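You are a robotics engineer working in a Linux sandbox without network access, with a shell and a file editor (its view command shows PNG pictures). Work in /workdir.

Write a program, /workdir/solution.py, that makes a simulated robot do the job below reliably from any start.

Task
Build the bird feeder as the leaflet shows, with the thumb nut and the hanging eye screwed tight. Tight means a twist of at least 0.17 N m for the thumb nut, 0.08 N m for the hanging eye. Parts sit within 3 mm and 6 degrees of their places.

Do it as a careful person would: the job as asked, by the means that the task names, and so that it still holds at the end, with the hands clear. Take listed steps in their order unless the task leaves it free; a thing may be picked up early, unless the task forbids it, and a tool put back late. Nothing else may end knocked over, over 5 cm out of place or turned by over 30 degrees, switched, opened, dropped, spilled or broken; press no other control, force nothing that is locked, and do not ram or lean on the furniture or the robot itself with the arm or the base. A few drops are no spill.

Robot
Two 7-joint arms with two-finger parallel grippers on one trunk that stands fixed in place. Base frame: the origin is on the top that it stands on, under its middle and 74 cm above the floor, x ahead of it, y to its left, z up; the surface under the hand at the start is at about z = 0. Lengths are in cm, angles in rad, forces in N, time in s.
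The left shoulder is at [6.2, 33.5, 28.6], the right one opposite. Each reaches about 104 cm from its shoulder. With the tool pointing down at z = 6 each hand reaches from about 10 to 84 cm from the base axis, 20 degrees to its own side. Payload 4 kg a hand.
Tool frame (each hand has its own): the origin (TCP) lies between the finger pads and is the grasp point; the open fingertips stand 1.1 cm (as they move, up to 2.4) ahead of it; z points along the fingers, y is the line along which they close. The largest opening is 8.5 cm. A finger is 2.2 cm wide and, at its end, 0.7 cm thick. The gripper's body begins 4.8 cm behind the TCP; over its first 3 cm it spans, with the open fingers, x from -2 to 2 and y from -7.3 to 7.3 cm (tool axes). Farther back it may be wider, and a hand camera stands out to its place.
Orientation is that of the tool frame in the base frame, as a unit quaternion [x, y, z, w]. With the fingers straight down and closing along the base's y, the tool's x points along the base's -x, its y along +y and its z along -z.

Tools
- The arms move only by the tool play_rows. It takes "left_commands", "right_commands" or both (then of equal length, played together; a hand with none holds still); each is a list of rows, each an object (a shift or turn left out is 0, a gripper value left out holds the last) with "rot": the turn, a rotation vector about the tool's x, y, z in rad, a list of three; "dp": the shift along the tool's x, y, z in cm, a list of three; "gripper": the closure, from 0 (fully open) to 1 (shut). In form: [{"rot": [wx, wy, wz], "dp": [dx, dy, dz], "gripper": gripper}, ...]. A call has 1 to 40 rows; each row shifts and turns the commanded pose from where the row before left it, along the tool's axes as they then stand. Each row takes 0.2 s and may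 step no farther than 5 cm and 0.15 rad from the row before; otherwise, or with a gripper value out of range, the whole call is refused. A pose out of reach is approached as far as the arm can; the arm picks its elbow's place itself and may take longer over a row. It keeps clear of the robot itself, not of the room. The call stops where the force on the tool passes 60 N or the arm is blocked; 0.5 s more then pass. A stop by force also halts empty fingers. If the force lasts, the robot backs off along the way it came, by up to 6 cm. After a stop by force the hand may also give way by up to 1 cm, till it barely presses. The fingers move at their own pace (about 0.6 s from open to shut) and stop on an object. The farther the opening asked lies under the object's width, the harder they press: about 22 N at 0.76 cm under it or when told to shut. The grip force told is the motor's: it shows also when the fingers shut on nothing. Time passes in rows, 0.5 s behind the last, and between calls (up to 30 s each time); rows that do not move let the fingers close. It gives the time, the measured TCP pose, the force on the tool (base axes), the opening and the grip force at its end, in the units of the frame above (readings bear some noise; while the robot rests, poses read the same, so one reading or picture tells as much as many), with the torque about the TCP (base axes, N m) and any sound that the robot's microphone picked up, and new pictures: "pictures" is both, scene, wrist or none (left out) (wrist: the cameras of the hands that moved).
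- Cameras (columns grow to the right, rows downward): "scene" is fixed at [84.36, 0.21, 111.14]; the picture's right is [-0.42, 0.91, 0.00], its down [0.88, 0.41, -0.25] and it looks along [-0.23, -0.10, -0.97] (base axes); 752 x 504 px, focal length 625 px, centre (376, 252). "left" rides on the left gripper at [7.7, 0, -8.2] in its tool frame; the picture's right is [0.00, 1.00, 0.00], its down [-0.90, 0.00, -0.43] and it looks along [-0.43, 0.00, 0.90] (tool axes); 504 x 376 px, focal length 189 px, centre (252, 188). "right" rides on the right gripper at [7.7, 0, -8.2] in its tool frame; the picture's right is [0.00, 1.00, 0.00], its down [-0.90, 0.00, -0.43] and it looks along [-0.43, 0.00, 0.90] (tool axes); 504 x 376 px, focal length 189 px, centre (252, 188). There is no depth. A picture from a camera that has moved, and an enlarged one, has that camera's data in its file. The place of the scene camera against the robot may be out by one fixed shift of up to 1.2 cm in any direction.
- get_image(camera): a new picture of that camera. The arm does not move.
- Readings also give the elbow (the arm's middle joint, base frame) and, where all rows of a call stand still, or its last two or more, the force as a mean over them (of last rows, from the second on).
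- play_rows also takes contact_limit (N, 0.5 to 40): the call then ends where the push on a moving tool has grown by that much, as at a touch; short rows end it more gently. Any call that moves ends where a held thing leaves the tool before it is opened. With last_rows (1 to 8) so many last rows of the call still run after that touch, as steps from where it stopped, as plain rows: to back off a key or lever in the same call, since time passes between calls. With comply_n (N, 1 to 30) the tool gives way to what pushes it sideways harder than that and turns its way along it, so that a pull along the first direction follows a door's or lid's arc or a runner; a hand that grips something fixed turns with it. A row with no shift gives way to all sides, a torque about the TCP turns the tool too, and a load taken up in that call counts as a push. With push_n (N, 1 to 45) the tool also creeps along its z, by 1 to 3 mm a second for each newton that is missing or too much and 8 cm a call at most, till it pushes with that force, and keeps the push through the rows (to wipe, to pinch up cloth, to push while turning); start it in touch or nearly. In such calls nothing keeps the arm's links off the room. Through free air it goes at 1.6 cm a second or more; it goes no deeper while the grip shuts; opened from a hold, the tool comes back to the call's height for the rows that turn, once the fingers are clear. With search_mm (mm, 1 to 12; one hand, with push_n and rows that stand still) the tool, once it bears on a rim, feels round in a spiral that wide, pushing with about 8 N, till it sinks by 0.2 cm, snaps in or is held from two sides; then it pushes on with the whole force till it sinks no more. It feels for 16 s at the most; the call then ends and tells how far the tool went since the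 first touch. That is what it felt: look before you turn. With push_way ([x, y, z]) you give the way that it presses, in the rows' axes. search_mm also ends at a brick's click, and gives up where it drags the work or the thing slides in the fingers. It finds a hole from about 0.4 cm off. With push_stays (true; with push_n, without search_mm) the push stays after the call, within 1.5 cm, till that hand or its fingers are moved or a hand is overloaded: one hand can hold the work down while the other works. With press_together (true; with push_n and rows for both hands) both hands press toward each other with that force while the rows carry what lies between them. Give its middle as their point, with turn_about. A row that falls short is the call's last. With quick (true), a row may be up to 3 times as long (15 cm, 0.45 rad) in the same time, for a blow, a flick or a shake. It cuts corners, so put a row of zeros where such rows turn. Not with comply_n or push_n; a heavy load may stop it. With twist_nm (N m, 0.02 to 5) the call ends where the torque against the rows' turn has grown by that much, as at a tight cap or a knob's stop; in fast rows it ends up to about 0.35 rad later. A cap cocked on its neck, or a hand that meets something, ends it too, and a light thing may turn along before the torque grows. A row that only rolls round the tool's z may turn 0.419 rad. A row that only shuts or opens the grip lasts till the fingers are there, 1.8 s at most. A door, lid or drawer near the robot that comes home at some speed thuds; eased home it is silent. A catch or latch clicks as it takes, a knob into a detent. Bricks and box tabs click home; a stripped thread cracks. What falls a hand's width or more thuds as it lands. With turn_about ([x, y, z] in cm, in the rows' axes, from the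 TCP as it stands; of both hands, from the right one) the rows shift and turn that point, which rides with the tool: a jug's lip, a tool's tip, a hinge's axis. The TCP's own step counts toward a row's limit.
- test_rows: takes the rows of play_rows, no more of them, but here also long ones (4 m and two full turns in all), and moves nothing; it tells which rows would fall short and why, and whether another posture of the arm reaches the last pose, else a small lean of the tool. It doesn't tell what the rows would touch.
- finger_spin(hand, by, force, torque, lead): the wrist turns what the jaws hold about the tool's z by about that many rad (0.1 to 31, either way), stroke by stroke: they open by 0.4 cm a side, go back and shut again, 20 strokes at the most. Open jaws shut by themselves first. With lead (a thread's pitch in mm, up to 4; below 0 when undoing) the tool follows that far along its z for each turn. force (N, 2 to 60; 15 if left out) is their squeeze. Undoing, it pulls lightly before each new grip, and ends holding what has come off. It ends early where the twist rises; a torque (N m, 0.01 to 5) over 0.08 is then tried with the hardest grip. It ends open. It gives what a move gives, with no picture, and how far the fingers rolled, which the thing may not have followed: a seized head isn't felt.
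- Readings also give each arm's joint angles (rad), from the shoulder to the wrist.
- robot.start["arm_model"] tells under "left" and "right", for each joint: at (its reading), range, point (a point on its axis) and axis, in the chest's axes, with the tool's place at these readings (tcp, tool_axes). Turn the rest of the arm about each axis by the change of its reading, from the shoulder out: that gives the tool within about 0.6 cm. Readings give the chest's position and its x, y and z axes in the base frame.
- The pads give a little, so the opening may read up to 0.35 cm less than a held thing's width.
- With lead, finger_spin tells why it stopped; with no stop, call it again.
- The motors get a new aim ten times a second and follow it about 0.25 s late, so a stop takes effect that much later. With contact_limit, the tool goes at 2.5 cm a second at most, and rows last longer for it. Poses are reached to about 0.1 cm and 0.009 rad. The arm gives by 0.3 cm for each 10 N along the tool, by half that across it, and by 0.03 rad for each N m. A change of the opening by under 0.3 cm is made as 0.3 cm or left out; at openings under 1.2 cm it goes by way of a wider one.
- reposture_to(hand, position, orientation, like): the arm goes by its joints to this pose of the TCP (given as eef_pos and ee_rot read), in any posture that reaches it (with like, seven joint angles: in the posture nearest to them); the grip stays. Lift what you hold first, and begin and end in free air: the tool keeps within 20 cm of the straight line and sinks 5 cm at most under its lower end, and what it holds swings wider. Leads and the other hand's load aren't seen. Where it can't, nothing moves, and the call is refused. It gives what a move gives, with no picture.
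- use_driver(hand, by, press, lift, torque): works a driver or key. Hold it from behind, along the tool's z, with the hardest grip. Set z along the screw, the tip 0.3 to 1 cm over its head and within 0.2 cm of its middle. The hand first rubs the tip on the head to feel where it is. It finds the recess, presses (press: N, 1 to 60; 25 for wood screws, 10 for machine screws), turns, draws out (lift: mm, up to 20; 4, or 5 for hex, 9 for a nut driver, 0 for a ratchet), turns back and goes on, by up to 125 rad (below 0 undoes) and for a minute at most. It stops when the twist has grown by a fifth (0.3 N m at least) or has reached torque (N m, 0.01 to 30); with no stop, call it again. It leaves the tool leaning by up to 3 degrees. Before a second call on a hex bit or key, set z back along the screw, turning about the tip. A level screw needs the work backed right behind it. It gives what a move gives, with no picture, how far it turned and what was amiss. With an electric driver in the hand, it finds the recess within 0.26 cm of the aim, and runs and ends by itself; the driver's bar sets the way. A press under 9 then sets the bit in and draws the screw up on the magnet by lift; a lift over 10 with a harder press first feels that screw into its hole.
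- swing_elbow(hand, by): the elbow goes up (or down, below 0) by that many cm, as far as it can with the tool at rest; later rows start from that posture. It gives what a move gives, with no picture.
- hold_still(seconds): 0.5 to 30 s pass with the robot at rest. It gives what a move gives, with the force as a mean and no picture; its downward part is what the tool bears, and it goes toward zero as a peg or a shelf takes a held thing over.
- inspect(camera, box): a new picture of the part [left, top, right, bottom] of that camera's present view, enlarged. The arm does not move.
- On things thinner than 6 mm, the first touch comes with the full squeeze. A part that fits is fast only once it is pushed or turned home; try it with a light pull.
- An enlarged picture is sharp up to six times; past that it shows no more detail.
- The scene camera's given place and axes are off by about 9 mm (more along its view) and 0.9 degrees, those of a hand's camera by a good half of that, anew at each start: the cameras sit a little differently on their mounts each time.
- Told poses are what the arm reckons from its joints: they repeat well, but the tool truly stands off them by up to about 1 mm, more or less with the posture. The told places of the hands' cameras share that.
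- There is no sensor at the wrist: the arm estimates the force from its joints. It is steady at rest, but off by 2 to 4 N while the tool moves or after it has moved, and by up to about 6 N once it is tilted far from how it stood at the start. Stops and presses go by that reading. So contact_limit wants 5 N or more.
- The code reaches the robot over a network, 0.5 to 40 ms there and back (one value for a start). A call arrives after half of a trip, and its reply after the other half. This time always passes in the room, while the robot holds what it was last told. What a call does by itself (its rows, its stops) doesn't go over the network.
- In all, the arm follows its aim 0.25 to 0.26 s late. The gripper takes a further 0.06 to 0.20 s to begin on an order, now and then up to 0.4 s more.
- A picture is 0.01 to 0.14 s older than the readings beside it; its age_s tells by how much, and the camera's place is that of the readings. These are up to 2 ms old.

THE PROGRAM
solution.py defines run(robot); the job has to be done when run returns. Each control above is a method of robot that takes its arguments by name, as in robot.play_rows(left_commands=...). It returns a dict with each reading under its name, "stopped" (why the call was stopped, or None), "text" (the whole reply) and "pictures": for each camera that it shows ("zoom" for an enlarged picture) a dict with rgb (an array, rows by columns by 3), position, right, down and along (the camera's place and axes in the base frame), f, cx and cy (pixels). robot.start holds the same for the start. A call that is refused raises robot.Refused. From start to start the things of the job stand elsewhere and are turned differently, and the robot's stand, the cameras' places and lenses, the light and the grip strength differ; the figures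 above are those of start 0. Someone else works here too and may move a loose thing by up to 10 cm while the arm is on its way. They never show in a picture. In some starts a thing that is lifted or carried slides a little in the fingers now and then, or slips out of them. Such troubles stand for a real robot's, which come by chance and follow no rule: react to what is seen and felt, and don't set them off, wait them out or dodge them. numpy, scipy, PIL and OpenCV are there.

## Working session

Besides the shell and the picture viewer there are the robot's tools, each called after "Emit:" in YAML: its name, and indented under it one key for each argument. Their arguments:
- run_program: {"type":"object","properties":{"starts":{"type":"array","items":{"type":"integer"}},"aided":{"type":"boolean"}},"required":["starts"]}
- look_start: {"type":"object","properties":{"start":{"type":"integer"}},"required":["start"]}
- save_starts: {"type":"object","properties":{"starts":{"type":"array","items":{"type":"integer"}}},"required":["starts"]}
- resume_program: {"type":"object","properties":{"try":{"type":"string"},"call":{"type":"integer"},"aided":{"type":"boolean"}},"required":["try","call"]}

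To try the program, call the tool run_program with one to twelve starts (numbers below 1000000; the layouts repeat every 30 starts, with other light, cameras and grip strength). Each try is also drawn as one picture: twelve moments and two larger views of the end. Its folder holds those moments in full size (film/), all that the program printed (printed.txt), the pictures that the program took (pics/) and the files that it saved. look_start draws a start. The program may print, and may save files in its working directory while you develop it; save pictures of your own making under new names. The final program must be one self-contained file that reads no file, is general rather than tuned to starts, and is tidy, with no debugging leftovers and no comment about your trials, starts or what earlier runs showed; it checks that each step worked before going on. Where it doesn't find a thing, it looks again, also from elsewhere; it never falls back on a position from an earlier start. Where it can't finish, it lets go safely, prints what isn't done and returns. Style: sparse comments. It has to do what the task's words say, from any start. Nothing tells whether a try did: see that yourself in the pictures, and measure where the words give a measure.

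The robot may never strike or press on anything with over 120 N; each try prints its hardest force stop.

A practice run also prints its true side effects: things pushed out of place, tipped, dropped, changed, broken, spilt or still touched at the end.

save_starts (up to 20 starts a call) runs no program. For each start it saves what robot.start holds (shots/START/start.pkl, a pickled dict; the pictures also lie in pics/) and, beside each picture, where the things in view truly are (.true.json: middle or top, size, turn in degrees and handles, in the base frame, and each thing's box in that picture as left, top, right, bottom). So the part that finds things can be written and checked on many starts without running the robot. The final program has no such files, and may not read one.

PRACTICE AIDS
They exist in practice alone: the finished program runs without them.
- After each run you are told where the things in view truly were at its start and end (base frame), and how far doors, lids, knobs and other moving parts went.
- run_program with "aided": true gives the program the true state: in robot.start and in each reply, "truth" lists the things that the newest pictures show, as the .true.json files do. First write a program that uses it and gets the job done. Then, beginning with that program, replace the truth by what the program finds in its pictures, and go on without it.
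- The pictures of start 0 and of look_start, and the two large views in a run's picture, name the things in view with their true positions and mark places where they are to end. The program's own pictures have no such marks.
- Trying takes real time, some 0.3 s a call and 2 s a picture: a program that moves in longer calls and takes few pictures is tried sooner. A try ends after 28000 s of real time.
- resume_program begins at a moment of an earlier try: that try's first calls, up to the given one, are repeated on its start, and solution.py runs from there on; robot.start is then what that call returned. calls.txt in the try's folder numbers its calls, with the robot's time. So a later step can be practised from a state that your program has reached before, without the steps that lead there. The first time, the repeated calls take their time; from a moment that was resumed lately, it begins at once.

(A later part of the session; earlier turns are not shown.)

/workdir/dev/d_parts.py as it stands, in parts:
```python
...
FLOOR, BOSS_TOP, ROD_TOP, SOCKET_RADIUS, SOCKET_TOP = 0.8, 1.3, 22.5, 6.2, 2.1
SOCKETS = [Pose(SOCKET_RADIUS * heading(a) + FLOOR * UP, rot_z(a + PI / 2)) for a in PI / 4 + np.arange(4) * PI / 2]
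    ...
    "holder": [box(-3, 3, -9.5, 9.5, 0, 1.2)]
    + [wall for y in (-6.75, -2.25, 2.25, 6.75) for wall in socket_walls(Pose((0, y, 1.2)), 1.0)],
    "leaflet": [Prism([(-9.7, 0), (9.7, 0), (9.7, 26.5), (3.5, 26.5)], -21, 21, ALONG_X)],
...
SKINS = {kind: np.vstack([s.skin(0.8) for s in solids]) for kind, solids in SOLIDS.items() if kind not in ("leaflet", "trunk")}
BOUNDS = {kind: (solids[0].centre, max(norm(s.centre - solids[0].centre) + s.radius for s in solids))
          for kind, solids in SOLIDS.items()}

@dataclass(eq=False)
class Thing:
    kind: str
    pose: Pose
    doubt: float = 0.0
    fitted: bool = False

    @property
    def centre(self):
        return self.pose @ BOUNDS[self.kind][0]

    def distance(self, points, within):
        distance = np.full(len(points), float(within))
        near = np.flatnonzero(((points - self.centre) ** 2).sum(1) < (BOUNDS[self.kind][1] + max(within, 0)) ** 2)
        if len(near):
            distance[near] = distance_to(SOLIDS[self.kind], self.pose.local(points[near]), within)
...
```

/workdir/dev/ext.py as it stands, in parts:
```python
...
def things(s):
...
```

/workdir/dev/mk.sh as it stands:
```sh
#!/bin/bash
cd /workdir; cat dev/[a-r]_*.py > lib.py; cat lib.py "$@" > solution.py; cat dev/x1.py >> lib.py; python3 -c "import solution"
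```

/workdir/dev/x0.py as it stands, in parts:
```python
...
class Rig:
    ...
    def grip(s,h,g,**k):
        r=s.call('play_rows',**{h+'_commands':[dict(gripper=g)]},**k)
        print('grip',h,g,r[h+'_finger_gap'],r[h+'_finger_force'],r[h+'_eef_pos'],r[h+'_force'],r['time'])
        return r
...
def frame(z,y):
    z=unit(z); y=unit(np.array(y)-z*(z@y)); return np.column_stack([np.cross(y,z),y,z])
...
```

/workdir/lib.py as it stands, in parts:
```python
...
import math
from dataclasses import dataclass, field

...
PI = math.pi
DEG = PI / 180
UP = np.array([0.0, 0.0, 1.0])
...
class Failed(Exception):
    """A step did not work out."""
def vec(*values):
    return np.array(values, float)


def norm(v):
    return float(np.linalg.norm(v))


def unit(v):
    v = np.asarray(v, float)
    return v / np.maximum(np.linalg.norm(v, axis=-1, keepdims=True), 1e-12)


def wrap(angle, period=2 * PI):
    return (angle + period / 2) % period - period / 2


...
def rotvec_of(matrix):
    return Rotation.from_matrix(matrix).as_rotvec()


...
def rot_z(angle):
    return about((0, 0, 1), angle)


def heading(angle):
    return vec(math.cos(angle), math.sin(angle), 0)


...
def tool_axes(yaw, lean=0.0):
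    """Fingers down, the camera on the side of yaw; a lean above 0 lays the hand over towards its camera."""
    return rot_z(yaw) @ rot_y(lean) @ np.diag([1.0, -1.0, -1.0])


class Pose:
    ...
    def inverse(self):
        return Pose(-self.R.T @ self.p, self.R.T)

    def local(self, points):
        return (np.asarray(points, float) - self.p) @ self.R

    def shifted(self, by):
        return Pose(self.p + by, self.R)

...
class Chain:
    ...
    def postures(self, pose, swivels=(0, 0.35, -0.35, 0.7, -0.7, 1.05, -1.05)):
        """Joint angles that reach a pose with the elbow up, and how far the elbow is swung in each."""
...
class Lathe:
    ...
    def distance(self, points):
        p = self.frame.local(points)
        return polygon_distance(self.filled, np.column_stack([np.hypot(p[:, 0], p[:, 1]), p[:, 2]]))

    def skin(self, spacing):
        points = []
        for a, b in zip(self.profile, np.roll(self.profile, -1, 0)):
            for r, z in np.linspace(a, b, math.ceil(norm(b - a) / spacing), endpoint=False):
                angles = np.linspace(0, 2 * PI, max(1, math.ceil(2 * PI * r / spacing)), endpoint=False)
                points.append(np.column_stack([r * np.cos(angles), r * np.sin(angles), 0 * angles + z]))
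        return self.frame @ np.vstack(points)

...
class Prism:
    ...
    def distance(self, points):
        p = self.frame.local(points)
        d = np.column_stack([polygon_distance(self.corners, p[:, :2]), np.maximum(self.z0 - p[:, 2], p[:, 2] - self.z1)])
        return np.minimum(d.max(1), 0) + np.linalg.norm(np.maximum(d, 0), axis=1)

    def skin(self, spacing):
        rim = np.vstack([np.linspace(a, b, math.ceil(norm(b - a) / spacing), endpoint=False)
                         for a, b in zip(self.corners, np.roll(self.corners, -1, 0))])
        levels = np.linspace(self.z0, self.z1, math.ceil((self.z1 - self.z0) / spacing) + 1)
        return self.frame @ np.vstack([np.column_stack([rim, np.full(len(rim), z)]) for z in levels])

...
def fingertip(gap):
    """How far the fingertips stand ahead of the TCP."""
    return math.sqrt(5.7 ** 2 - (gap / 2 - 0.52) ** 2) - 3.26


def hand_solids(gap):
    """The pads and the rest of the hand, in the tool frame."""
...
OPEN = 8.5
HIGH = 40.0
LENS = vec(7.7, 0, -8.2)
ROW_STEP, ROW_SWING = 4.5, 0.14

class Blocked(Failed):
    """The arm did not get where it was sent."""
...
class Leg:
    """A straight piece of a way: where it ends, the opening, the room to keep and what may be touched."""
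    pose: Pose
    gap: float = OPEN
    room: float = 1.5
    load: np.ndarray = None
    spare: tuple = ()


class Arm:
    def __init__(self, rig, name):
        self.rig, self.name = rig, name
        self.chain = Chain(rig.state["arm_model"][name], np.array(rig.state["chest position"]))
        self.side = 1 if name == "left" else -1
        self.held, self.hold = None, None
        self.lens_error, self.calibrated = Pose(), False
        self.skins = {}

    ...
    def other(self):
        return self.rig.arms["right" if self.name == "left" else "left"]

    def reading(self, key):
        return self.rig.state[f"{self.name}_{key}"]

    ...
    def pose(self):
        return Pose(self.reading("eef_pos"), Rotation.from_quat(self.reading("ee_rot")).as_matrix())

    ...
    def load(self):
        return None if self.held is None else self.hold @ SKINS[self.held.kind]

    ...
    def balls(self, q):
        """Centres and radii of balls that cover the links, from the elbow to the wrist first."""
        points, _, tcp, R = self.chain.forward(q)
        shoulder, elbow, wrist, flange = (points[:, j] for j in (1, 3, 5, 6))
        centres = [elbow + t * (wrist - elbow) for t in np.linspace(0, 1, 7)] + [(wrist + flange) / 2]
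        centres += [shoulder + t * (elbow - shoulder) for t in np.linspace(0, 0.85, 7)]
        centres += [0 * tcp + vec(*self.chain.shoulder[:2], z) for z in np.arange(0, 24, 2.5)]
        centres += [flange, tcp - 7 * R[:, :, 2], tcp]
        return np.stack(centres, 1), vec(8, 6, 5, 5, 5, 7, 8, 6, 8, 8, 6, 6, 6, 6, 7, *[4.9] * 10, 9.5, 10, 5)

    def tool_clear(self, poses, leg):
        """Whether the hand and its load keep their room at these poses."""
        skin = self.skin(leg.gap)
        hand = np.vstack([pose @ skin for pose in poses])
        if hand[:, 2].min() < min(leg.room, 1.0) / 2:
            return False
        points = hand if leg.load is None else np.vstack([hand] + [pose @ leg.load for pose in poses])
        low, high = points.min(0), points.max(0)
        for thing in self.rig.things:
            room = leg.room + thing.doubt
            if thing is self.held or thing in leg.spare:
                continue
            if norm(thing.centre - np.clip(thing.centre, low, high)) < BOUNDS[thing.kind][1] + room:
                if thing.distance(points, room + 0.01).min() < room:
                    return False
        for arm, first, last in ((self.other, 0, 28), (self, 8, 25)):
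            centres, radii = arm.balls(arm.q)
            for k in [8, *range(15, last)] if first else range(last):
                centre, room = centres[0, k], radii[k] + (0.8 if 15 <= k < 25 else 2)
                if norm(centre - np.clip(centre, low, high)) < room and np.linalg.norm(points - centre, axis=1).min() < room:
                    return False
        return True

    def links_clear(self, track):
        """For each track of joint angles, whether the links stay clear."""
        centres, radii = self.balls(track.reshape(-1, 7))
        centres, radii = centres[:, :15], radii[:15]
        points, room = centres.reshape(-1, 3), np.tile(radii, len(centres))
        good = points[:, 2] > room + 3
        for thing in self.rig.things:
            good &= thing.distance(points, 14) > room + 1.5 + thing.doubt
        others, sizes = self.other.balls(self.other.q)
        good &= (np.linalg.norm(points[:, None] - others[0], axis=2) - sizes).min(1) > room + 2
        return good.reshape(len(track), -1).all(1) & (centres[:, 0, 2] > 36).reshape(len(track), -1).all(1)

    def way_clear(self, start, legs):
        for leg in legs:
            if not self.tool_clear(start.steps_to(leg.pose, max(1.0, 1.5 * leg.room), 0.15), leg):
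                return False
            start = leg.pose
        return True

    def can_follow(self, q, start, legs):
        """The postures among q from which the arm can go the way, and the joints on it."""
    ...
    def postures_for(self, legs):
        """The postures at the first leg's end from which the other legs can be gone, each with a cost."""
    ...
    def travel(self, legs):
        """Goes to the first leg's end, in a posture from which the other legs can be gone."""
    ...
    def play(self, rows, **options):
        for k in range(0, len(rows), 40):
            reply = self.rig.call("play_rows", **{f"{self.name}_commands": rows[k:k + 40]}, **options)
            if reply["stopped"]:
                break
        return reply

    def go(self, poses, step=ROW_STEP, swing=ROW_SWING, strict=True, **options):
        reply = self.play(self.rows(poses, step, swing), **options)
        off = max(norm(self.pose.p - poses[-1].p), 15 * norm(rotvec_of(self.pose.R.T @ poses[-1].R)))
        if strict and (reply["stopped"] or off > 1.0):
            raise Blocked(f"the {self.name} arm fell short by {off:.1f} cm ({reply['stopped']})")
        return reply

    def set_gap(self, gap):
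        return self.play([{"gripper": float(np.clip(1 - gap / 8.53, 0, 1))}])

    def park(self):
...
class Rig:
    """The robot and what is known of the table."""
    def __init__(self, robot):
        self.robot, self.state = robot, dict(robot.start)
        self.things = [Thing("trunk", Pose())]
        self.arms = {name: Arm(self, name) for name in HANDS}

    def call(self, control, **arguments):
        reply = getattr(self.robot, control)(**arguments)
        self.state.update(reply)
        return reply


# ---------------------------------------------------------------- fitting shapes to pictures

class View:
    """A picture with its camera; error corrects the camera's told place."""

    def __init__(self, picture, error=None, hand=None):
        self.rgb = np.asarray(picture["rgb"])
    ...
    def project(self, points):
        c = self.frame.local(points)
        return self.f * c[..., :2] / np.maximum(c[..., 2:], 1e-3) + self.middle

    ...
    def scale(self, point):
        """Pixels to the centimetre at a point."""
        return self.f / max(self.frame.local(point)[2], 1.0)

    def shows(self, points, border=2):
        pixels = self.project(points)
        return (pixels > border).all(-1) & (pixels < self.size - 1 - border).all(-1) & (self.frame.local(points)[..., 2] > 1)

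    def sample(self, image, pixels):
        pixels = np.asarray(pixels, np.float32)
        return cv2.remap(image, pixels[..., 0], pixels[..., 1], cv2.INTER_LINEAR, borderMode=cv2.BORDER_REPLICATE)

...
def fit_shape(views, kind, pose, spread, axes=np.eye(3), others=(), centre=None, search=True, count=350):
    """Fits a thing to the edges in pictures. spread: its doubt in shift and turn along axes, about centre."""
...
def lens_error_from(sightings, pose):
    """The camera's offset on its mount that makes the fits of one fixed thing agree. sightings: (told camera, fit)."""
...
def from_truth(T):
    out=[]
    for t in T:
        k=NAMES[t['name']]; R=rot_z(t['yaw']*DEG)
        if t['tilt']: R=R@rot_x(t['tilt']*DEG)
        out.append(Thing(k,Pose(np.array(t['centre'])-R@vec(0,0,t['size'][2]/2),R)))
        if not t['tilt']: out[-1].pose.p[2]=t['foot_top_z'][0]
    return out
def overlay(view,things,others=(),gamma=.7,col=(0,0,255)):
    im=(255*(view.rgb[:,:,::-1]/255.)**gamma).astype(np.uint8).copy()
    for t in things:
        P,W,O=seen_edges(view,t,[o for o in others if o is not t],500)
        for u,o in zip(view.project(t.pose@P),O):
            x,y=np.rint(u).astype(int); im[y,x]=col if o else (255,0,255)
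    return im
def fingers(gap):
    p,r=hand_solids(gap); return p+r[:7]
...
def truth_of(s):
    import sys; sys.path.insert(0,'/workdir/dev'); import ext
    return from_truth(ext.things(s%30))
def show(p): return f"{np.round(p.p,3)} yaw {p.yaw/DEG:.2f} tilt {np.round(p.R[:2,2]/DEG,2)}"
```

View /workdir/tmp/a.jpg

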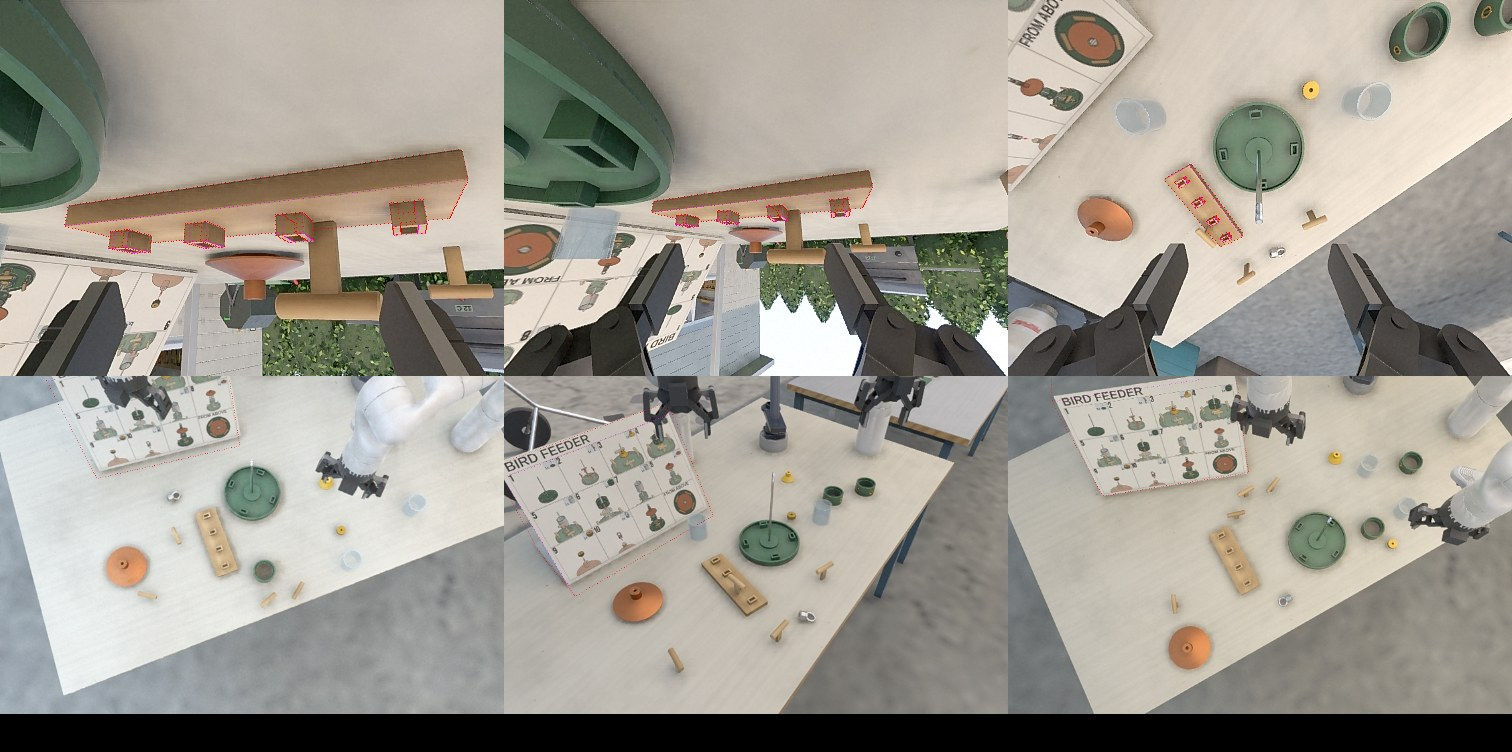

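```bash
cd /workdir; sed -i 's/for y in (-6.75, -2.25, 2.25, 6.75)/for y in (-7.5, -2.5, 2.5, 7.5)/' dev/d_parts.py
python3 - <<'E'
s=open('dev/d_parts.py').read()
s+='''@dataclass(eq=False)
class Seat:
    """Where a part belongs, in the base's frame, and how deep it goes in there."""
    kind: str
    pose: Pose
    depth: float


STEPS = [[Seat("perch", socket, SOCKET_TOP - FLOOR) for socket in SOCKETS]] + [
    [Seat(kind, Pose(z * UP), depth)] for kind, z, depth in (
        ("cone", BOSS_TOP, 0.0), ("ring", FLOOR, 0.5), ("tube", 3.3, 0.7), ("ring", 8.1, 0.7), ("tube", 10.6, 0.7),
        ("roof", 15.4, 0.7), ("nut", 20.0, 2.5), ("eye", 21.5, 1.0))]


'''
open('dev/d_parts.py','w').write(s)
s=open('dev/e_move.py').read()
s=s.replace('''        self.lens_error, self.calibrated = Pose(), False
''','''        self.camera = HandCamera(self)
''').replace('LENS = vec(7.7, 0, -8.2)\n','')
s=s.replace('''        for arm, first, last in ((self.other, 0, 28), (self, 8, 25)):
            centres, radii = arm.balls(arm.q)
            for k in [8, *range(15, last)] if first else range(last):
                centre, room = centres[0, k], radii[k] + (0.8 if 15 <= k < 25 else 2)
                if norm(centre - np.clip(centre, low, high)) < room and np.linalg.norm(points - centre, axis=1).min() < room:
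                    return False
        return True
''','''        for centre, room in np.array([*self.other.obstacles(not self.rig.planning), *self.obstacles(False)], object):
            if norm(centre - np.clip(centre, low, high)) < room and np.linalg.norm(points - centre, axis=1).min() < room:
                return False
        return True
''').replace("np.array([*self.other.obstacles(not self.rig.planning), *self.obstacles(False)], object)","self.other.obstacles(not self.rig.planning) + self.obstacles(False)")
s=s.replace('''        centres += [0 * tcp + vec(*self.chain.shoulder[:2], z) for z in np.arange(0, 24, 2.5)]
        centres += [flange, tcp - 7 * R[:, :, 2], tcp]
        return np.stack(centres, 1), vec(8, 6, 5, 5, 5, 7, 8, 6, 8, 8, 6, 6, 6, 6, 7, *[4.9] * 10, 9.5, 10, 5)
''','''        centres += [flange, tcp - 7 * R[:, :, 2], tcp]
        return np.stack(centres, 1), vec(8, 6, 5, 5, 5, 7, 8, 6, 8, 8, 6, 6, 6, 6, 7, 9.5, 10, 5)

    def obstacles(self, whole):
        """Balls to keep out of: round the column and the shoulder, or round the whole arm."""
        balls = [(vec(*self.chain.shoulder[:2], z), 5.7) for z in np.arange(0, 24, 2.5)] + [(self.chain.shoulder, 10.0)]
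        if whole:
            centres, radii = self.balls(self.q)
            balls += zip(centres[0], radii + 2)
        return balls
''')
s=s.replace('''        others, sizes = self.other.balls(self.other.q)
        good &= (np.linalg.norm(points[:, None] - others[0], axis=2) - sizes).min(1) > room + 2
''','''        others, sizes = map(np.array, zip(*self.other.obstacles(not self.rig.planning)))
        good &= (np.linalg.norm(points[:, None] - others, axis=2) - sizes).min(1) > room
''')
s=s.replace('''        self.things = [Thing("trunk", Pose())]
''','''        self.things = [Thing("trunk", Pose())]
        self.planning = False
''')
s=s.replace('''        self.state.update(reply)
        return reply
''','''        self.state.update(reply)
        return reply

    def of_kind(self, kind):
        return [thing for thing in self.things if thing.kind == kind]

    @property
    def base(self):
        return self.of_kind("base")[0]
''')
s=s.replace('''    def set_gap(self, gap):''','''    def go_exactly(self, pose):
        for _ in range(3):
            self.go([pose])
            if norm(self.pose.p - pose.p) < 0.04 and norm(rotvec_of(self.pose.R.T @ pose.R)) < 0.005:
                break

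    def set_gap(self, gap):''')
open('dev/e_move.py','w').write(s)
E
cat > dev/g_look.py <<'E'
# ---------------------------------------------------------------- looking with a hand

def zoom_box(view, points, margin):
    """The part of a picture that holds the points."""
    pixels = np.clip(view.project(points), 0, view.size)
    pad = margin * view.scale(points.mean(0))
    low, high = pixels.min(0) - pad, pixels.max(0) + pad
    half = view.size * np.clip(((high - low) / view.size).max(), 1 / 6, 1) / 2
    middle = np.clip((low + high) / 2, half, view.size - half)
    return [int(round(v)) for v in (*(middle - half), *(middle + half))]


class HandCamera:
    def __init__(self, arm):
        self.arm = arm
        self.wide = View(arm.rig.state["pictures"][arm.name])
        self.mount = arm.pose.inverse() @ self.wide.told
        self.error, self.calibrated = Pose(), False

    def seen_from(self, tool):
        self.wide.frame = tool @ self.mount @ self.error
        return self.wide

    def view(self, points=None, margin=0.4):
        """A new picture, enlarged round the points if there are any."""
        arm = self.arm
        if points is None:
            picture = arm.rig.call("get_image", camera=arm.name)["pictures"][arm.name]
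        else:
            box = zoom_box(self.seen_from(arm.pose), points, margin)
            picture = arm.rig.call("inspect", camera=arm.name, box=box)["pictures"]["zoom"]
        pads, rest = hand_solids(arm.gap)
        if arm.held:
            arm.held.pose = arm.pose @ arm.hold
        return View(picture, self.error, (arm.pose, pads + rest[:7]))

    def beside(self, thing):
        return [other for other in self.arm.rig.things if other is not thing and norm(other.centre - thing.centre) < 40]

    def fit_standing(self, thing, doubt, views=None, sink=0.08):
        """Fits a thing that rests on a level surface."""
        views = views or [self.view(thing.pose @ SKINS[thing.kind], 0.4 + 2 * doubt)]
        lean = 0.003 if thing.pose.tilt < 0.1 else 0.03
        spin = 1e-4 if thing.kind in ROUND and thing.pose.tilt < 0.1 else min(0.25, 0.01 + doubt / BOUNDS[thing.kind][1] / 1.5)
        return fit_shape(views, thing.kind, thing.pose, [doubt, doubt, sink, lean, lean, spin], others=self.beside(thing))

    def fit_held(self, doubt=1.0):
        """Fits the thing between the fingers."""
        arm = self.arm
        view = self.view(arm.pose @ arm.load, 0.3 + 0.6 * doubt)
        spread = doubt * vec(0.25, 0.06, 0.25, 0.015, 0.08, 0.02)
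        return fit_shape([view], arm.held.kind, arm.held.pose, spread, arm.pose.R, centre=arm.pose @ vec(0, 0, 1.2))

    def calibrate(self, thing):
        """Finds how the camera sits on its mount, from views of one thing all round."""
        arm = self.arm
        top = (thing.pose @ SKINS[thing.kind])[:, 2].max()
        spot = vec(*thing.centre[:2], max(top + 5, 13))
        sightings, seen = [], Thing(thing.kind, thing.pose)

        def sight():
            doubt = 0.7 if sightings else 0.7 + thing.doubt
            views = [self.view(seen.pose @ SKINS[seen.kind], 2.5 * doubt)]
            if seen.kind == "base":
                views.insert(0, self.view(seen.pose @ DISH, 2.5 * doubt))
            fit = fit_shape(views, seen.kind, seen.pose, [doubt, doubt, 0.5, 0.012, 0.012, 0.05], others=self.beside(thing))
            if fit.support > 0.45:
                sightings.append((views[0].told, views[0].frame, fit))
                if len(sightings) > 1:
                    self.error, seen.pose, misfit = lens_error_from(sightings, seen.pose)
                    return misfit
                seen.pose = fit.pose
            return math.inf

        rolls = [[Leg(Pose(spot, tool_axes(arm.pose.yaw + start + way * k)), arm.gap) for k in (0, 2, 4)]
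                 for start in (0, 0.8, -0.8, 1.6, -1.6, 2.4, -2.4, PI) for way in (1, -1)]
        rolls = [legs for legs in rolls if len(arm.postures_for(legs)[0]) and arm.way_clear(legs[0].pose, legs)]
        if not rolls:
            raise Blocked(f"the {arm.name} hand cannot look down on the {thing.kind}")
        arm.travel(rolls[0])
        for leg in rolls[0]:
            arm.go([leg.pose])
            misfit = sight()
        for back in (0, 1.2, 2.4):
            yaw = rolls[0][-1].pose.yaw - back * np.sign(wrap(rolls[0][1].pose.yaw - rolls[0][0].pose.yaw))
            leg = Leg(Pose(spot + (2 * UP if top > 10 else -3 * UP) + 2 * heading(yaw), tool_axes(yaw, 30 * DEG)), arm.gap)
            if len(sightings) < 5 and arm.can_follow(arm.q, arm.pose, [leg])[0][0] and arm.way_clear(arm.pose, [leg]):
                arm.go([leg.pose])
                misfit = sight()
        if len(sightings) < 3 or misfit > 1.5:
            self.error = Pose()
            raise Failed(f"the views of the {thing.kind} do not agree")
        thing.pose, thing.doubt, self.calibrated = standing(thing, seen.pose), 0.0, True
        return misfit


def standing(thing, pose):
    """A fitted pose, set level at the thing's height if it stands upright."""
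    if thing.pose.tilt > 0.1:
        return pose
    return Pose(vec(*pose.p[:2], thing.pose.p[2]), rot_z(thing.pose.yaw if thing.kind in ROUND else pose.yaw))


def port_yaw(view, ring):
    """The turn of a ring that puts its brass ports where the picture shows them, and how clearly."""
    angles = np.arange(0, 360, 2) * DEG
    rim = np.arange(12) * PI / 6
    around = angles[:, None] + 0.5 / 2.95 * np.cos(rim)
    points = ring.pose @ np.stack([2.97 * np.cos(around), 2.97 * np.sin(around), 1.6 + 0.5 * np.sin(rim) + 0 * around], -1)
    facing = ((points - ring.centre) * unit(view.frame.p - points)).sum(-1) > 0.8
    r, g, b = np.moveaxis(view.sample(view.smooth, view.project(points)), -1, 0)
    brass = np.clip((r - b) / (r + g + b + 20) * 5 - 0.2, 0, 1) * (r > 0.95 * g) * facing * view.shows(points)
    score = brass.mean(1).reshape(4, -1).sum(0)
    mean = np.sum(score ** 4 * np.exp(4j * angles[:45]))
    return np.angle(mean) / 4, score.max()


E
sed -i 's/^BOUNDS = /ROUND = ("cone", "ring", "tube", "roof", "nut")\nDISH = SOLIDS["base"][0].skin(2.0)\nBOUNDS = /' dev/d_parts.py
cat > dev/h_plan.py <<'E'
# ---------------------------------------------------------------- choosing grips

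RISE = 7.0


@dataclass(eq=False)
class Grip:
    """A way to hold a thing: the tool's pose in the thing's frame."""
    tool: Pose
    width: float
    cost: float
    final: bool


def grips(height, width, depth, leans, final=(), spins=(0,), across=0.0, cost=0.0):
    """Grips that pinch a thing's axis at a height, that deep between the fingertips; leans and spins in degrees."""
    found = []
    for rank, lean in enumerate(leans):
        for spin in spins:
            R = tool_axes(spin * DEG, lean * DEG)
            tool = Pose(height * UP - R @ vec(across, 0, fingertip(width) - depth), R)
            found.append(Grip(tool, width, cost + 0.25 * rank, lean in final))
    return found


GRIPS = {
    "perch": grips(4.0, 5.0, 1.2, (22, 32, 14, 42, 0, -20, -40), (22, 32, 14, 42), (90,))
    + grips(4.0, 1.2, 0.9, (0, 25, -25, 45, -45), cost=1.0)
    + grips(4.0, 5.0, 0.6, (30, 40), (30, 40), (90,), across=-0.7, cost=1.0)
    + grips(4.0, 5.0, 0.45, (-90, -65, -115), spins=(90,), cost=1.0),
    "cone": grips(2.9, 1.8, 0.9, (36, 43, 0, 20, -20, -40), (36, 43)),
    "ring": grips(2.3, 5.9, 1.2, (36, 43), (36, 43), (0, 15, 30, 45, 60, 75)) + grips(2.0, 5.9, 1.2, (0, 20, -20, -40), cost=1.0),
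    "tube": grips(3.8, 5.0, 1.3, (36, 43, 0, 20, -20, -40), (36, 43)),
    "roof": grips(3.8, 2.36, 1.0, (0,), (0,)) + grips(4.2, 2.36, 0.85, (15, -15, 30, -30), (15, -15), cost=0.5),
    "nut": grips(1.0, 2.5, 0.7, (0,), (0,)) + grips(1.4, 2.5, 0.65, (20, -20, 40, -40), cost=0.5),
    "eye": grips(2.56, 0.56, 0.9, (0,), (0,)) + grips(2.9, 0.56, 0.8, (25, -25, 45, -45), cost=0.5)
    + grips(2.56, 2.7, 0.38, (66, 56), spins=(90,), across=0.72)
    + grips(2.56, 2.7, 0.38, (-66, -72), spins=(90,), across=-0.72)
    + grips(0.3, 2.0, 0.8, (108, 88, 128, -108, -88, -128), spins=(90,), cost=0.5),
}


def symmetries(kind, lying=False):
    """The turns of a thing that leave it the same."""
    count = 2 if lying or kind in ("perch", "eye") else 4 if kind == "ring" else 24
    return [Pose(R=rot_z(2 * PI * k / count)) for k in range(count)]


@dataclass
class Visit:
    """A way down to where a thing is taken or left. place: the thing's pose there."""
    arm: Arm
    legs: list
    place: Pose
    cost: float
    seat: Seat = None

    @property
    def tool(self):
        return self.legs[1].pose


def ease(arm, tool):
    """A rough cost of a pose for an arm; infinite where it is plainly out of reach."""
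    line = tool.p - arm.chain.wrist * tool.R[:, 2] - arm.chain.shoulder
    span = norm(line)
    if tool.R[2, 2] > -0.3 or abs(tool.R[2, 1]) > 0.3 or not 26 < span < arm.chain.upper + arm.chain.fore - 0.8:
        return math.inf
    return ((span - 52) / 20) ** 2 + 0.1 * abs(wrap(tool.yaw - arm.pose.yaw)) + 2 * max(0, unit(line) @ tool.R[:, 2] - 0.2)


def best_visit(visits, enough=3):
    """The cheapest of the first few visits that can be made."""
    found = []
    for visit in sorted((v for v in visits if v.cost < math.inf), key=lambda v: v.cost):
        arm, legs = visit.arm, visit.legs
        if arm.tool_clear([visit.tool], legs[1]) and len(arm.chain.postures(visit.tool)[0]):
            costs = arm.postures_for(legs)[1]
            if len(costs) and arm.way_clear(legs[0].pose, legs):
                visit.cost += costs.min() + (0 if arm.tool_clear([visit.tool], replace(legs[1], room=1.0, table=0)) else 0.6)
                found.append(visit)
        if len(found) == enough:
            break
    return min(found, key=lambda v: v.cost, default=None)


def on_rod(rig, place):
    return norm((place.p - rig.base.pose.p)[:2]) < 2


def visit_to_take(arm, thing, grip, enough=3):
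    rise = max(RISE, ROD_TOP + 2 - thing.pose.p[2]) if on_rod(arm.rig, thing.pose) else RISE
    visits = []
    for symmetry in symmetries(thing.kind, thing.pose.tilt > 0.5):
        tool = thing.pose @ symmetry @ grip.tool
        for margin, extra in ((1.0, 0.0), (0.5, 1.0)):
            gap = min(grip.width + 2 * margin, OPEN)
            legs = [Leg(tool.shifted(rise * UP), gap, 1.0), Leg(tool, gap, 0.3, spare=(thing,), table=0.06),
                    Leg(tool, grip.width, 0.1, spare=(thing,), table=0.06)]
            visits.append(Visit(arm, legs, thing.pose, grip.cost + extra + ease(arm, tool)))
    return best_visit(visits, enough)


def visit_to_seat(arm, thing, hold, width, seats, enough=3):
    base, visits = arm.rig.base, []
    for seat in seats:
        for symmetry in symmetries("nut" if seat.kind == "eye" else seat.kind):
            place = base.pose @ seat.pose @ symmetry
            tool = place @ hold.inverse()
            rise = RISE if seat.kind == "perch" else ROD_TOP + RISE - place.p[2]
            legs = [Leg(tool.shifted(rise * UP), width, 1.0, hold @ SKINS[seat.kind], (thing,)),
                    Leg(tool, width + 1.0, 0.2, spare=(thing,)),
                    Leg(tool @ Pose((0, 0, -6)), width + 1.0, 0.2, spare=(thing,))]
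            visits.append(Visit(arm, legs, place, ease(arm, tool) / 2 + ease(arm, legs[0].pose) / 2, seat))
    return best_visit(visits, enough)


def visit_to_lay(arm, thing, hold, width, places):
    visits = []
    for place in places:
        tool = place @ hold.inverse()
        legs = [Leg(tool.shifted(RISE * UP), width, 1.0, hold @ SKINS[thing.kind], (thing,)),
                Leg(tool, width + 1.6, 1.0, spare=(thing,), table=0.04),
                Leg(tool.shifted(RISE * UP), width + 1.6, 1.0, spare=(thing,), table=0.04)]
        visits.append(Visit(arm, legs, place, ease(arm, tool)))
    return best_visit(visits, 1)


E
sed -i 's/from dataclasses import dataclass, field/from dataclasses import dataclass, field, replace/' dev/a_base.py
python3 - <<'E'
s=open('/workdir/dev/e_move.py').read()
s=s.replace('''    spare: tuple = ()
''','''    spare: tuple = ()
    table: float = 0.4
''').replace("< min(leg.room, 1.0) / 2:","< leg.table:")
open('/workdir/dev/e_move.py','w').write(s)
E
dev/mk.sh; cat > tmp/s.py <<'E'
import sys; sys.path[:0]=['/workdir','/workdir/dev']
from lib import *
class Fake:
    def __init__(s,n): s.start=pickle.load(open(f'/workdir/shots/{n}/start.pkl','rb'))
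for n in map(int,sys.argv[1:]):
    rig=Rig(Fake(n)); rig.things+=truth_of(n); rig.planning=True; t0=time.time(); out=[]
    for seats in STEPS:
        k=seats[0].kind
        for j in range(len(seats)):
            th=[t for t in rig.of_kind(k) if not t.fitted][0]; free=seats[j:j+1]; s=k+':'
            for a in rig.arms.values():
                ok='-'
                for g in GRIPS[k]:
                    if not g.final: continue
                    v=visit_to_seat(a,th,g.tool.inverse(),g.width,free,1)
                    if v:
                        ok='s'
                        if visit_to_take(a,th,g,1): ok='D'; break
                s+=ok
            out.append(s); th.fitted=True; th.pose=rig.base.pose@free[0].pose
    print(n,' '.join(out),round(time.time()-t0,1))
E
python3 tmp/s.py 0 1 2 7 29
```

```text
0 perch:-D perch:DD perch:DD perch:-D cone:DD ring:-- tube:DD ring:DD tube:DD roof:sD nut:-D eye:-s 1.2
1 perch:DD perch:-D perch:sD perch:sD cone:DD ring:-- tube:DD ring:DD tube:DD roof:sD nut:DD eye:ss 1.5
2 perch:DD perch:DD perch:DD perch:sD cone:DD ring:-- tube:DD ring:DD tube:DD roof:ss nut:DD eye:ss 1.5
7 perch:DD perch:DD perch:ss perch:sD cone:DD ring:-- tube:DD ring:DD tube:DD roof:sD nut:DD eye:ss 1.6
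29 perch:DD perch:Ds perch:D- perch:-- cone:DD ring:-- tube:DD ring:DD tube:DD roof:Ds nut:ss eye:ss 1.6
```

```bash
cd /workdir; cat > tmp/s2.py <<'E'
import sys; sys.path[:0]=['/workdir','/workdir/dev']
from lib import *
base=Thing('base',Pose()); P=[Thing('perch',s) for s in SOCKETS]
for h,d,lean in ((2.3,1.2,36),(2.8,1.1,36),(3.0,1.0,36),(3.0,1.0,33),(3.2,1.2,36)):
  for gap in (6.5,6.9):
    out=[]
    for spin in (0,10,20,30,45):
        g=grips(h,5.9,d,(lean,),spins=(spin,))[0]; tool=Pose(FLOOR*UP)@g.tool
        pads,rest=hand_solids(gap); sk=tool@np.vstack([s.skin(.3) for s in pads+rest])
        out.append((spin,round(base.distance(sk,3).min(),2),round(min(p.distance(sk,3).min() for p in P),2)))
    print(h,d,lean,gap,[(a,float(b),float(c)) for a,b,c in out])
E
python3 tmp/s2.py
```

```text
2.3 1.2 36 6.5 [(0, 0.71, -0.45), (10, 0.71, -0.49), (20, 0.71, -0.51), (30, 0.71, -0.48), (45, 0.71, -0.14)]
2.3 1.2 36 6.9 [(0, 0.71, -0.5), (10, 0.71, -0.48), (20, 0.71, -0.48), (30, 0.71, -0.51), (45, 0.71, -0.07)]
2.8 1.1 36 6.5 [(0, 0.77, -0.11), (10, 0.77, -0.16), (20, 0.77, -0.16), (30, 0.77, -0.15), (45, 0.77, 0.31)]
2.8 1.1 36 6.9 [(0, 0.77, -0.07), (10, 0.77, -0.12), (20, 0.77, -0.12), (30, 0.77, -0.08), (45, 0.77, 0.37)]
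3.0 1.0 36 6.5 [(0, 0.82, 0.14), (10, 0.82, 0.11), (20, 0.82, 0.1), (30, 0.82, 0.12), (45, 0.82, 0.57)]
3.0 1.0 36 6.9 [(0, 0.82, 0.2), (10, 0.82, 0.16), (20, 0.82, 0.16), (30, 0.82, 0.18), (45, 0.82, 0.64)]
3.0 1.0 33 6.5 [(0, 0.23, 0.31), (10, 0.23, 0.27), (20, 0.23, 0.26), (30, 0.23, 0.28), (45, 0.23, 0.62)]
3.0 1.0 33 6.9 [(0, 0.23, 0.36), (10, 0.23, 0.32), (20, 0.23, 0.32), (30, 0.23, 0.34), (45, 0.23, 0.68)]
3.2 1.2 36 6.5 [(0, 0.71, 0.21), (10, 0.71, 0.16), (20, 0.71, 0.16), (30, 0.71, 0.17), (45, 0.71, 0.53)]
3.2 1.2 36 6.9 [(0, 0.71, 0.25), (10, 0.71, 0.2), (20, 0.71, 0.2), (30, 0.71, 0.23), (45, 0.71, 0.59)]
```

```bash
cd /workdir; sed -i 's/"ring": grips(2.3, 5.9, 1.2, (36, 43)/"ring": grips(3.35, 5.9, 1.1, (36, 41)/; s/(36, 43), (0, 15, 30, 45, 60, 75))/(36, 41), (0, 15, 30, 45, 60, 75))/' dev/h_plan.py
cat > dev/x2.py <<'E'


import base64, os
def forces(a): return f"F{np.round(a.reading('force'),1)} M{np.round(a.reading('moment'),2)}"
def save_state(rig,name):
    d=dict(things=[(t.kind,t.pose.p,t.pose.R,t.doubt,t.fitted) for t in rig.things],
      arms={n:dict(err=(a.camera.error.p,a.camera.error.R),cal=a.camera.calibrated,held=rig.things.index(a.held) if a.held else None,hold=(a.hold.p,a.hold.R) if a.held else None) for n,a in rig.arms.items()},
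      start=rig.first)
    pickle.dump(d,open(f'state_{name}.pkl','wb')); print('## saved',name,'time',rig.state['time'])
class Wrap:
    def __init__(s,robot,start): s.r=robot; s.start=start
    def __getattr__(s,k): return getattr(s.r,k)
def dev_rig(robot,state=None,cls=None):
    cls=cls or Rig
    if state:
        d=pickle.load(open(state,'rb')); rig=cls(Wrap(robot,d['start'])); rig.first=d['start']; rig.state.update(robot.hold_still(seconds=.5))
        rig.things=[Thing(k,Pose(p,R),do,f) for k,p,R,do,f in d['things']]
        for n,a in rig.arms.items():
            e=d['arms'][n]; a.camera.error=Pose(*e['err']); a.camera.calibrated=e['cal']
            if e['held'] is not None: a.held=rig.things[e['held']]; a.hold=Pose(*e['hold'])
    else:
        rig=cls(robot); rig.first={k:v for k,v in robot.start.items()}
    oc=rig.call
    def call(c,**k):
        r=oc(c,**k)
        if c=='reposture_to': print('   reposture',r['time'])
        if r.get('stopped') : print('   stopped:',r['stopped'])
        for line in r['text'].splitlines():
            if 'sound' in line.lower() or 'heard' in line.lower(): print('   ',line[:150])
        return r
    rig.call=call
    return rig
def snap(name,view,things):
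    cv2.imwrite(f'o_{name}.jpg',overlay(view,things))
E
cat > dev/t2.py <<'E'
def plan(rig,seats):
    rig.planning=True; best=None; k=seats[0].kind
    for th in [t for t in rig.of_kind(k) if not t.fitted]:
        for a in rig.arms.values():
            n=0
            for g in GRIPS[k]:
                if not g.final: continue
                s=visit_to_seat(a,th,g.tool.inverse(),g.width,seats)
                t=s and visit_to_take(a,th,g)
                if t:
                    c=s.cost+t.cost+(a is not rig.active)
                    if not best or c<best[0]: best=(c,a,th,g,t)
                    n+=1
                    if n==3: break
    rig.planning=False
    return best[1:]
def use(rig,a):
    if rig.active is not a: a.other.park()
    rig.active=a
    if not a.camera.calibrated: print('cal',a.name,a.camera.calibrate(rig.base),np.round(a.camera.error.p,3),np.round(rotvec_of(a.camera.error.R)/DEG,3),show(rig.base.pose))
def take(a,th,g,v):
    a.travel(v.legs); a.set_gap(v.legs[0].gap)
    view=a.camera.view(th.pose@SKINS[th.kind],1.0)
    f=a.camera.fit_standing(th,.3,[view]); print(' look',th.kind,a.name,round(f.support,2),np.round(f.pose.p-th.pose.p,2),round(wrap(f.pose.yaw-th.pose.yaw)/DEG,1))
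    if th.kind=='ring': print('  port',np.array(port_yaw(view,Thing('ring',f.pose)))/[DEG,1])
    rel=v.place.inverse()@v.tool
    tool=standing(th,f.pose)@rel
    th.pose=standing(th,f.pose)
    a.go([tool],contact_limit=9); print('  off',np.round(tool.local(a.pose.p),3),np.round(rotvec_of(tool.R.T@a.pose.R),4),forces(a))
    f=a.camera.fit_standing(th,.15); print('  look2',round(f.support,2),np.round(f.pose.p-th.pose.p,2))
    a.set_gap(0); print('  gap',a.gap,a.reading('finger_force'),forces(a))
    a.held,a.hold=th,g.tool.inverse() if 0 else rel.inverse()
    a.go([v.legs[0].pose.shifted(tool.p-v.tool.p)],step=2)
    f=a.camera.fit_held(); h=a.pose.inverse()@f.pose; print('  held',round(f.support,2),np.round(h.p-a.hold.p,3),np.round(rotvec_of(h.R@a.hold.R.T)/DEG,2),a.gap); a.hold=h
def exact(a,tool,tag=''):
    for k in range(3):
        a.go([tool]); e=a.pose.p-tool.p; w=rotvec_of(a.pose.R@tool.R.T); print('   ',tag,'off',np.round(e,3),np.round(w,4))
        if norm(e)<.04 and norm(w)<.005: break
def seat(rig,a,g,seats,offset=vec(0,0,0)):
    th=a.held; v=visit_to_seat(a,th,a.hold,g.width,seats); base=rig.base; s=v.seat
    a.travel(v.legs); rel=base.pose.inverse()@v.place
    mouth=s.pose.p+(SOCKET_TOP-FLOOR)*UP if s.kind=='perch' else ROD_TOP*UP
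    near=lambda: base.pose@(mouth+np.array([[1,1,.5],[-1,-1,-1.5],[1,-1,0],[-1,1,0]]))
    views=[a.camera.view(base.pose@DISH),a.camera.view(near())]
    def sight():
        f=fit_shape(views,'base',base.pose,[.2,.2,.08,.002,.002,.012],others=a.camera.beside(base),centre=base.pose@mouth)
        print('  base',round(f.support,2),np.round(f.pose@mouth-base.pose@mouth,3),show(f.pose)); return f.pose
    B=sight()
    def above(h):
        P=B@rel; return P.shifted(B.R[:,2]*(mouth[2]-rel.p[2]+h)+offset)@a.hold.inverse()
    a.go([above(1.2)])
    f=a.camera.fit_held(); h=a.pose.inverse()@f.pose; print('  held',round(f.support,2),np.round(h.p-a.hold.p,3),np.round(rotvec_of(h.R@a.hold.R.T)/DEG,2)); a.hold=h
    views.append(a.camera.view(np.vstack([near(),a.pose@a.load]))); B=sight(); snap(f'{s.kind}{rig.state["time"]:.0f}',views[-1],[Thing('base',B),th])
    exact(a,above(.3))
    def left(): return (a.pose@a.hold).p-(B@rel).p
    if s.kind in('nut','eye'): return B,rel
    if s.kind=='perch':
        r=a.go([(B@rel).shifted(offset-.2*UP)@a.hold.inverse()],step=.2,strict=False,contact_limit=7); print('  in',np.round(left(),2),forces(a))
    else:
        r=a.go([above(-1)],step=.2,strict=False,contact_limit=7); print('  on rod',np.round(left(),2),forces(a))
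        r=a.go([(B@rel).shifted((s.depth+.8)*UP)@a.hold.inverse()],step=.5,strict=False,contact_limit=9); print('  down',np.round(left(),2),forces(a))
        if s.kind in('tube','roof') or s.pose.p[2]>8:
            under=max((t for t in rig.things if t.fitted and t.kind in('ring','tube')),key=lambda t:t.pose.p[2])
            vw=a.camera.view(np.vstack([under.pose@SKINS[under.kind],a.pose@a.load])); f=a.camera.fit_standing(under,.15,[vw]); print('  under',round(f.support,2),np.round(f.pose.p-under.pose.p,3),np.round(f.pose.p-B.p,3)); snap(f'u{s.kind}{rig.state["time"]:.0f}',vw,[Thing(under.kind,f.pose),th])
        r=a.go([(B@rel).shifted(-.2*UP)@a.hold.inverse()],step=.2,strict=False,contact_limit=7); print('  in',np.round(left(),2),forces(a))
    if left()[2]>.25:
        r=a.play([{}]*3,push_n=10,search_mm=3,push_way=(a.pose.R.T@-UP).tolist()); print(r['text'][:400]); print('  searched',np.round(left(),2),forces(a))
    f=a.camera.fit_held(); print('  seated?',round(f.support,2),np.round(f.pose.p-(B@rel).p,3),round(f.pose.tilt/DEG,1))
    a.set_gap(g.width+1.0); a.held=None; th.pose=B@rel; th.fitted=True
    a.go([a.pose@Pose((0,0,-6))],step=2)
    f=a.camera.fit_standing(th,.2,sink=.3); print('  after',round(f.support,2),np.round(f.pose.p-(B@rel).p,3),round(f.pose.tilt/DEG,1),'t',rig.state['time'])
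    seats.remove(s)
def run(robot):
    rig=dev_rig(robot); T=robot.start['truth']; rig.things+=from_truth(T['things'] if isinstance(T,dict) else T); rig.active=rig.arms['left']
    rig.arms['right'].park()
    for n,seats in enumerate(STEPS[:7]):
        seats=list(seats)
        while seats:
            a,th,g,v=plan(rig,seats); use(rig,a); take(a,th,g,v); seat(rig,a,g,seats)
        save_state(rig,str(n))
E
sed -i 's#cat dev/x1.py >> lib.py#cat dev/x1.py dev/x2.py >> lib.py#' dev/mk.sh; dev/mk.sh dev/x1.py dev/x2.py dev/t2.py; python3 tmp/s.py 1
```

```text
1 perch:DD perch:-D perch:sD perch:sD cone:DD ring:DD tube:DD ring:DD tube:DD roof:sD nut:DD eye:ss 1.5
```

Emit:
run_program:
  starts: [1]
  aided: true

```text
start 1: the program crashed; ended at 168 s after 113 calls; force stops 0; side effects: none; picture: runs/010_start1/film.png
truly, at the start (base frame, cm): feeder base middle [49.7, -10.1, 11.3], turned 140.0 degrees; perch middle [63.1, 0.8, 2.3], turned -61.0 degrees; perch middle [82.4, -33.8, 2.3], turned -155.0 degrees; perch middle [65.8, -20.3, 3.5], turned -144.0 degrees; perch middle [78.4, -12.9, 2.3], turned 132.0 degrees; seed cone middle [21.1, 0.9, 1.4], turned 28.0 degrees; port ring middle [33.1, 12.1, 1.6], turned -143.0 degrees; seed tube middle [43.7, -28.3, 2.8], turned 136.0 degrees; port ring middle [29.9, 23.3, 1.6], turned -75.0 degrees; seed tube middle [41.6, 6.1, 2.8], turned 128.0 degrees; feeder roof middle [64.9, -42.6, 2.3], turned -79.0 degrees; thumb nut middle [40.0, -2.0, 0.8], turned 122.0 degrees; hanging eye middle [73.9, -5.5, 0.8], turned 173.0 degrees; leaflet middle [37.8, -47.8, 13.3], turned 126.0 degrees; perch holder middle [62.1, -20.8, 1.1], turned 119.0 degrees
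truly, at the end (base frame, cm): feeder base middle [49.7, -10.1, 11.3], turned 140.0 degrees; perch middle [43.5, -10.5, 3.1], turned -85.0 degrees; perch middle [82.4, -33.8, 2.3], turned -155.0 degrees; perch middle [49.2, -3.9, 3.1], turned -175.0 degrees; perch middle [50.2, -16.2, 3.1], turned -175.0 degrees; seed cone middle [21.1, 0.9, 1.4], turned 28.0 degrees; port ring middle [33.1, 12.1, 1.6], turned -143.0 degrees; seed tube middle [43.7, -28.3, 2.8], turned 136.0 degrees; port ring middle [29.9, 23.3, 1.6], turned -75.0 degrees; seed tube middle [41.6, 6.1, 2.8], turned 128.0 degrees; feeder roof middle [64.9, -42.6, 2.3], turned -79.0 degrees; thumb nut middle [40.0, -2.0, 0.8], turned 122.0 degrees; hanging eye middle [73.9, -5.5, 0.8], turned 173.0 degrees; perch holder middle [62.1, -20.8, 1.1], turned 119.0 degrees; leaflet middle [37.8, -47.8, 13.3], turned 126.0 degrees
02]
     off [ 0.056 -0.026 -0.142] [0.0037 0.0081 0.0001]
     off [-0.104  0.084  0.048] [ 0.0027 -0.0017  0.0019]
     off [ 0.026 -0.086  0.008] [-0.0073  0.0003 -0.0086]
  in [ 0.   -0.   -0.04] F[-2.2  0.9  4.5] M[-0.23  0.33 -0.2 ]
  seated? 0.84 [-0.037  0.762  0.063] 11.3
  after 0.85 [0.041 0.083 0.004] 0.0 t 129.4
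 look perch right 0.92 [ 0.06 -0.03 -0.03] 0.2
  off [0.069 0.005 0.016] [0.0005 0.0024 0.0003] F[0.4 0.6 0. ] M[-0.22  0.32  0.06]
  look2 0.93 [-0.03  0.02 -0.04]
  gap 4.96 23.5 F[-0.3  1.   1.2] M[-0.24  0.17 -0.07]
  held 0.99 [-0.136 -0.01  -0.039] [-0.06 -0.37 -0.32] 4.96
  base 0.76 [0.001 0.039 0.02 ] [ 4.9709e+01 -1.0022e+01  1.4000e-02] yaw 139.64 tilt [-0.    0.05]
  held 0.91 [ 0.486 -0.008 -0.271] [0.4  8.04 0.18]
  base 0.76 [-0.003  0.044  0.007] [ 4.9706e+01 -1.0016e+01  3.0000e-03] yaw 139.63 tilt [-0.01  0.03]
     off [ 0.043 -0.036  0.137] [ 0.0029 -0.0017 -0.0024]
     off [-0.057  0.034 -0.063] [ 0.0012 -0.0007 -0.0008]
     off [0.023 0.054 0.037] [-0.0002 -0.0022 -0.0011]
   stopped: stopped in row 4 (right hand): the force on the tool changed by as much as was asked; the commanded pose now lies on the row's line, as far along as the tool got
  in [ 0.05 -0.01  1.37] F[ 0.7 -0.2  2.8] M[-0.18  0.23  0.07]
   stopped: stopped in row 3 (right hand): it sank and bears again, or is held from two sides; the commanded pose is now the measured one
time: 165.1
left_eef_pos: [22.36, 65.07, 42.07]
left_ee_rot: [0.861, -0.508, 0.0, -0.001]
left_force: [1.4, 0.0, -1.0]
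left_mean force: [1.42, 0.03, -1.07]
left_moment: [-0.04, 0.12, -0.12]
left_finger_gap: 5.97
left_finger_force: 0.0
left_joint angles: [-0.103, 0.183, 1.248, 1.407, -0.175, 1.672, 2.393]
left_elbow: [14.1, 34.8, 69.79]
right_eef_pos: [50.11, -16.9, 5.15]
right_ee_rot: [0.71, -0.65
  searched [-0.07 -0.21 -0.3 ] F[-0.3 -1.1  4.3] M[-0.29  0.04 -0.12]
  seated? 0.83 [ 0.021 -0.323  0.001] 2.9
  after 0.82 [ 0.    -0.031 -0.007] 0.0 t 167.5
Traceback (most recent call last):
  File "solution.py", line 1310, in run
    a,th,g,v=plan(rig,seats); use(rig,a); take(a,th,g,v); seat(rig,a,g,seats)
             ~~~~^^^^^^^^^^^
  File "solution.py", line 1247, in plan
    return best[1:]
           ~~~~^^^^
TypeError: 'NoneType' object is not subscriptable
```

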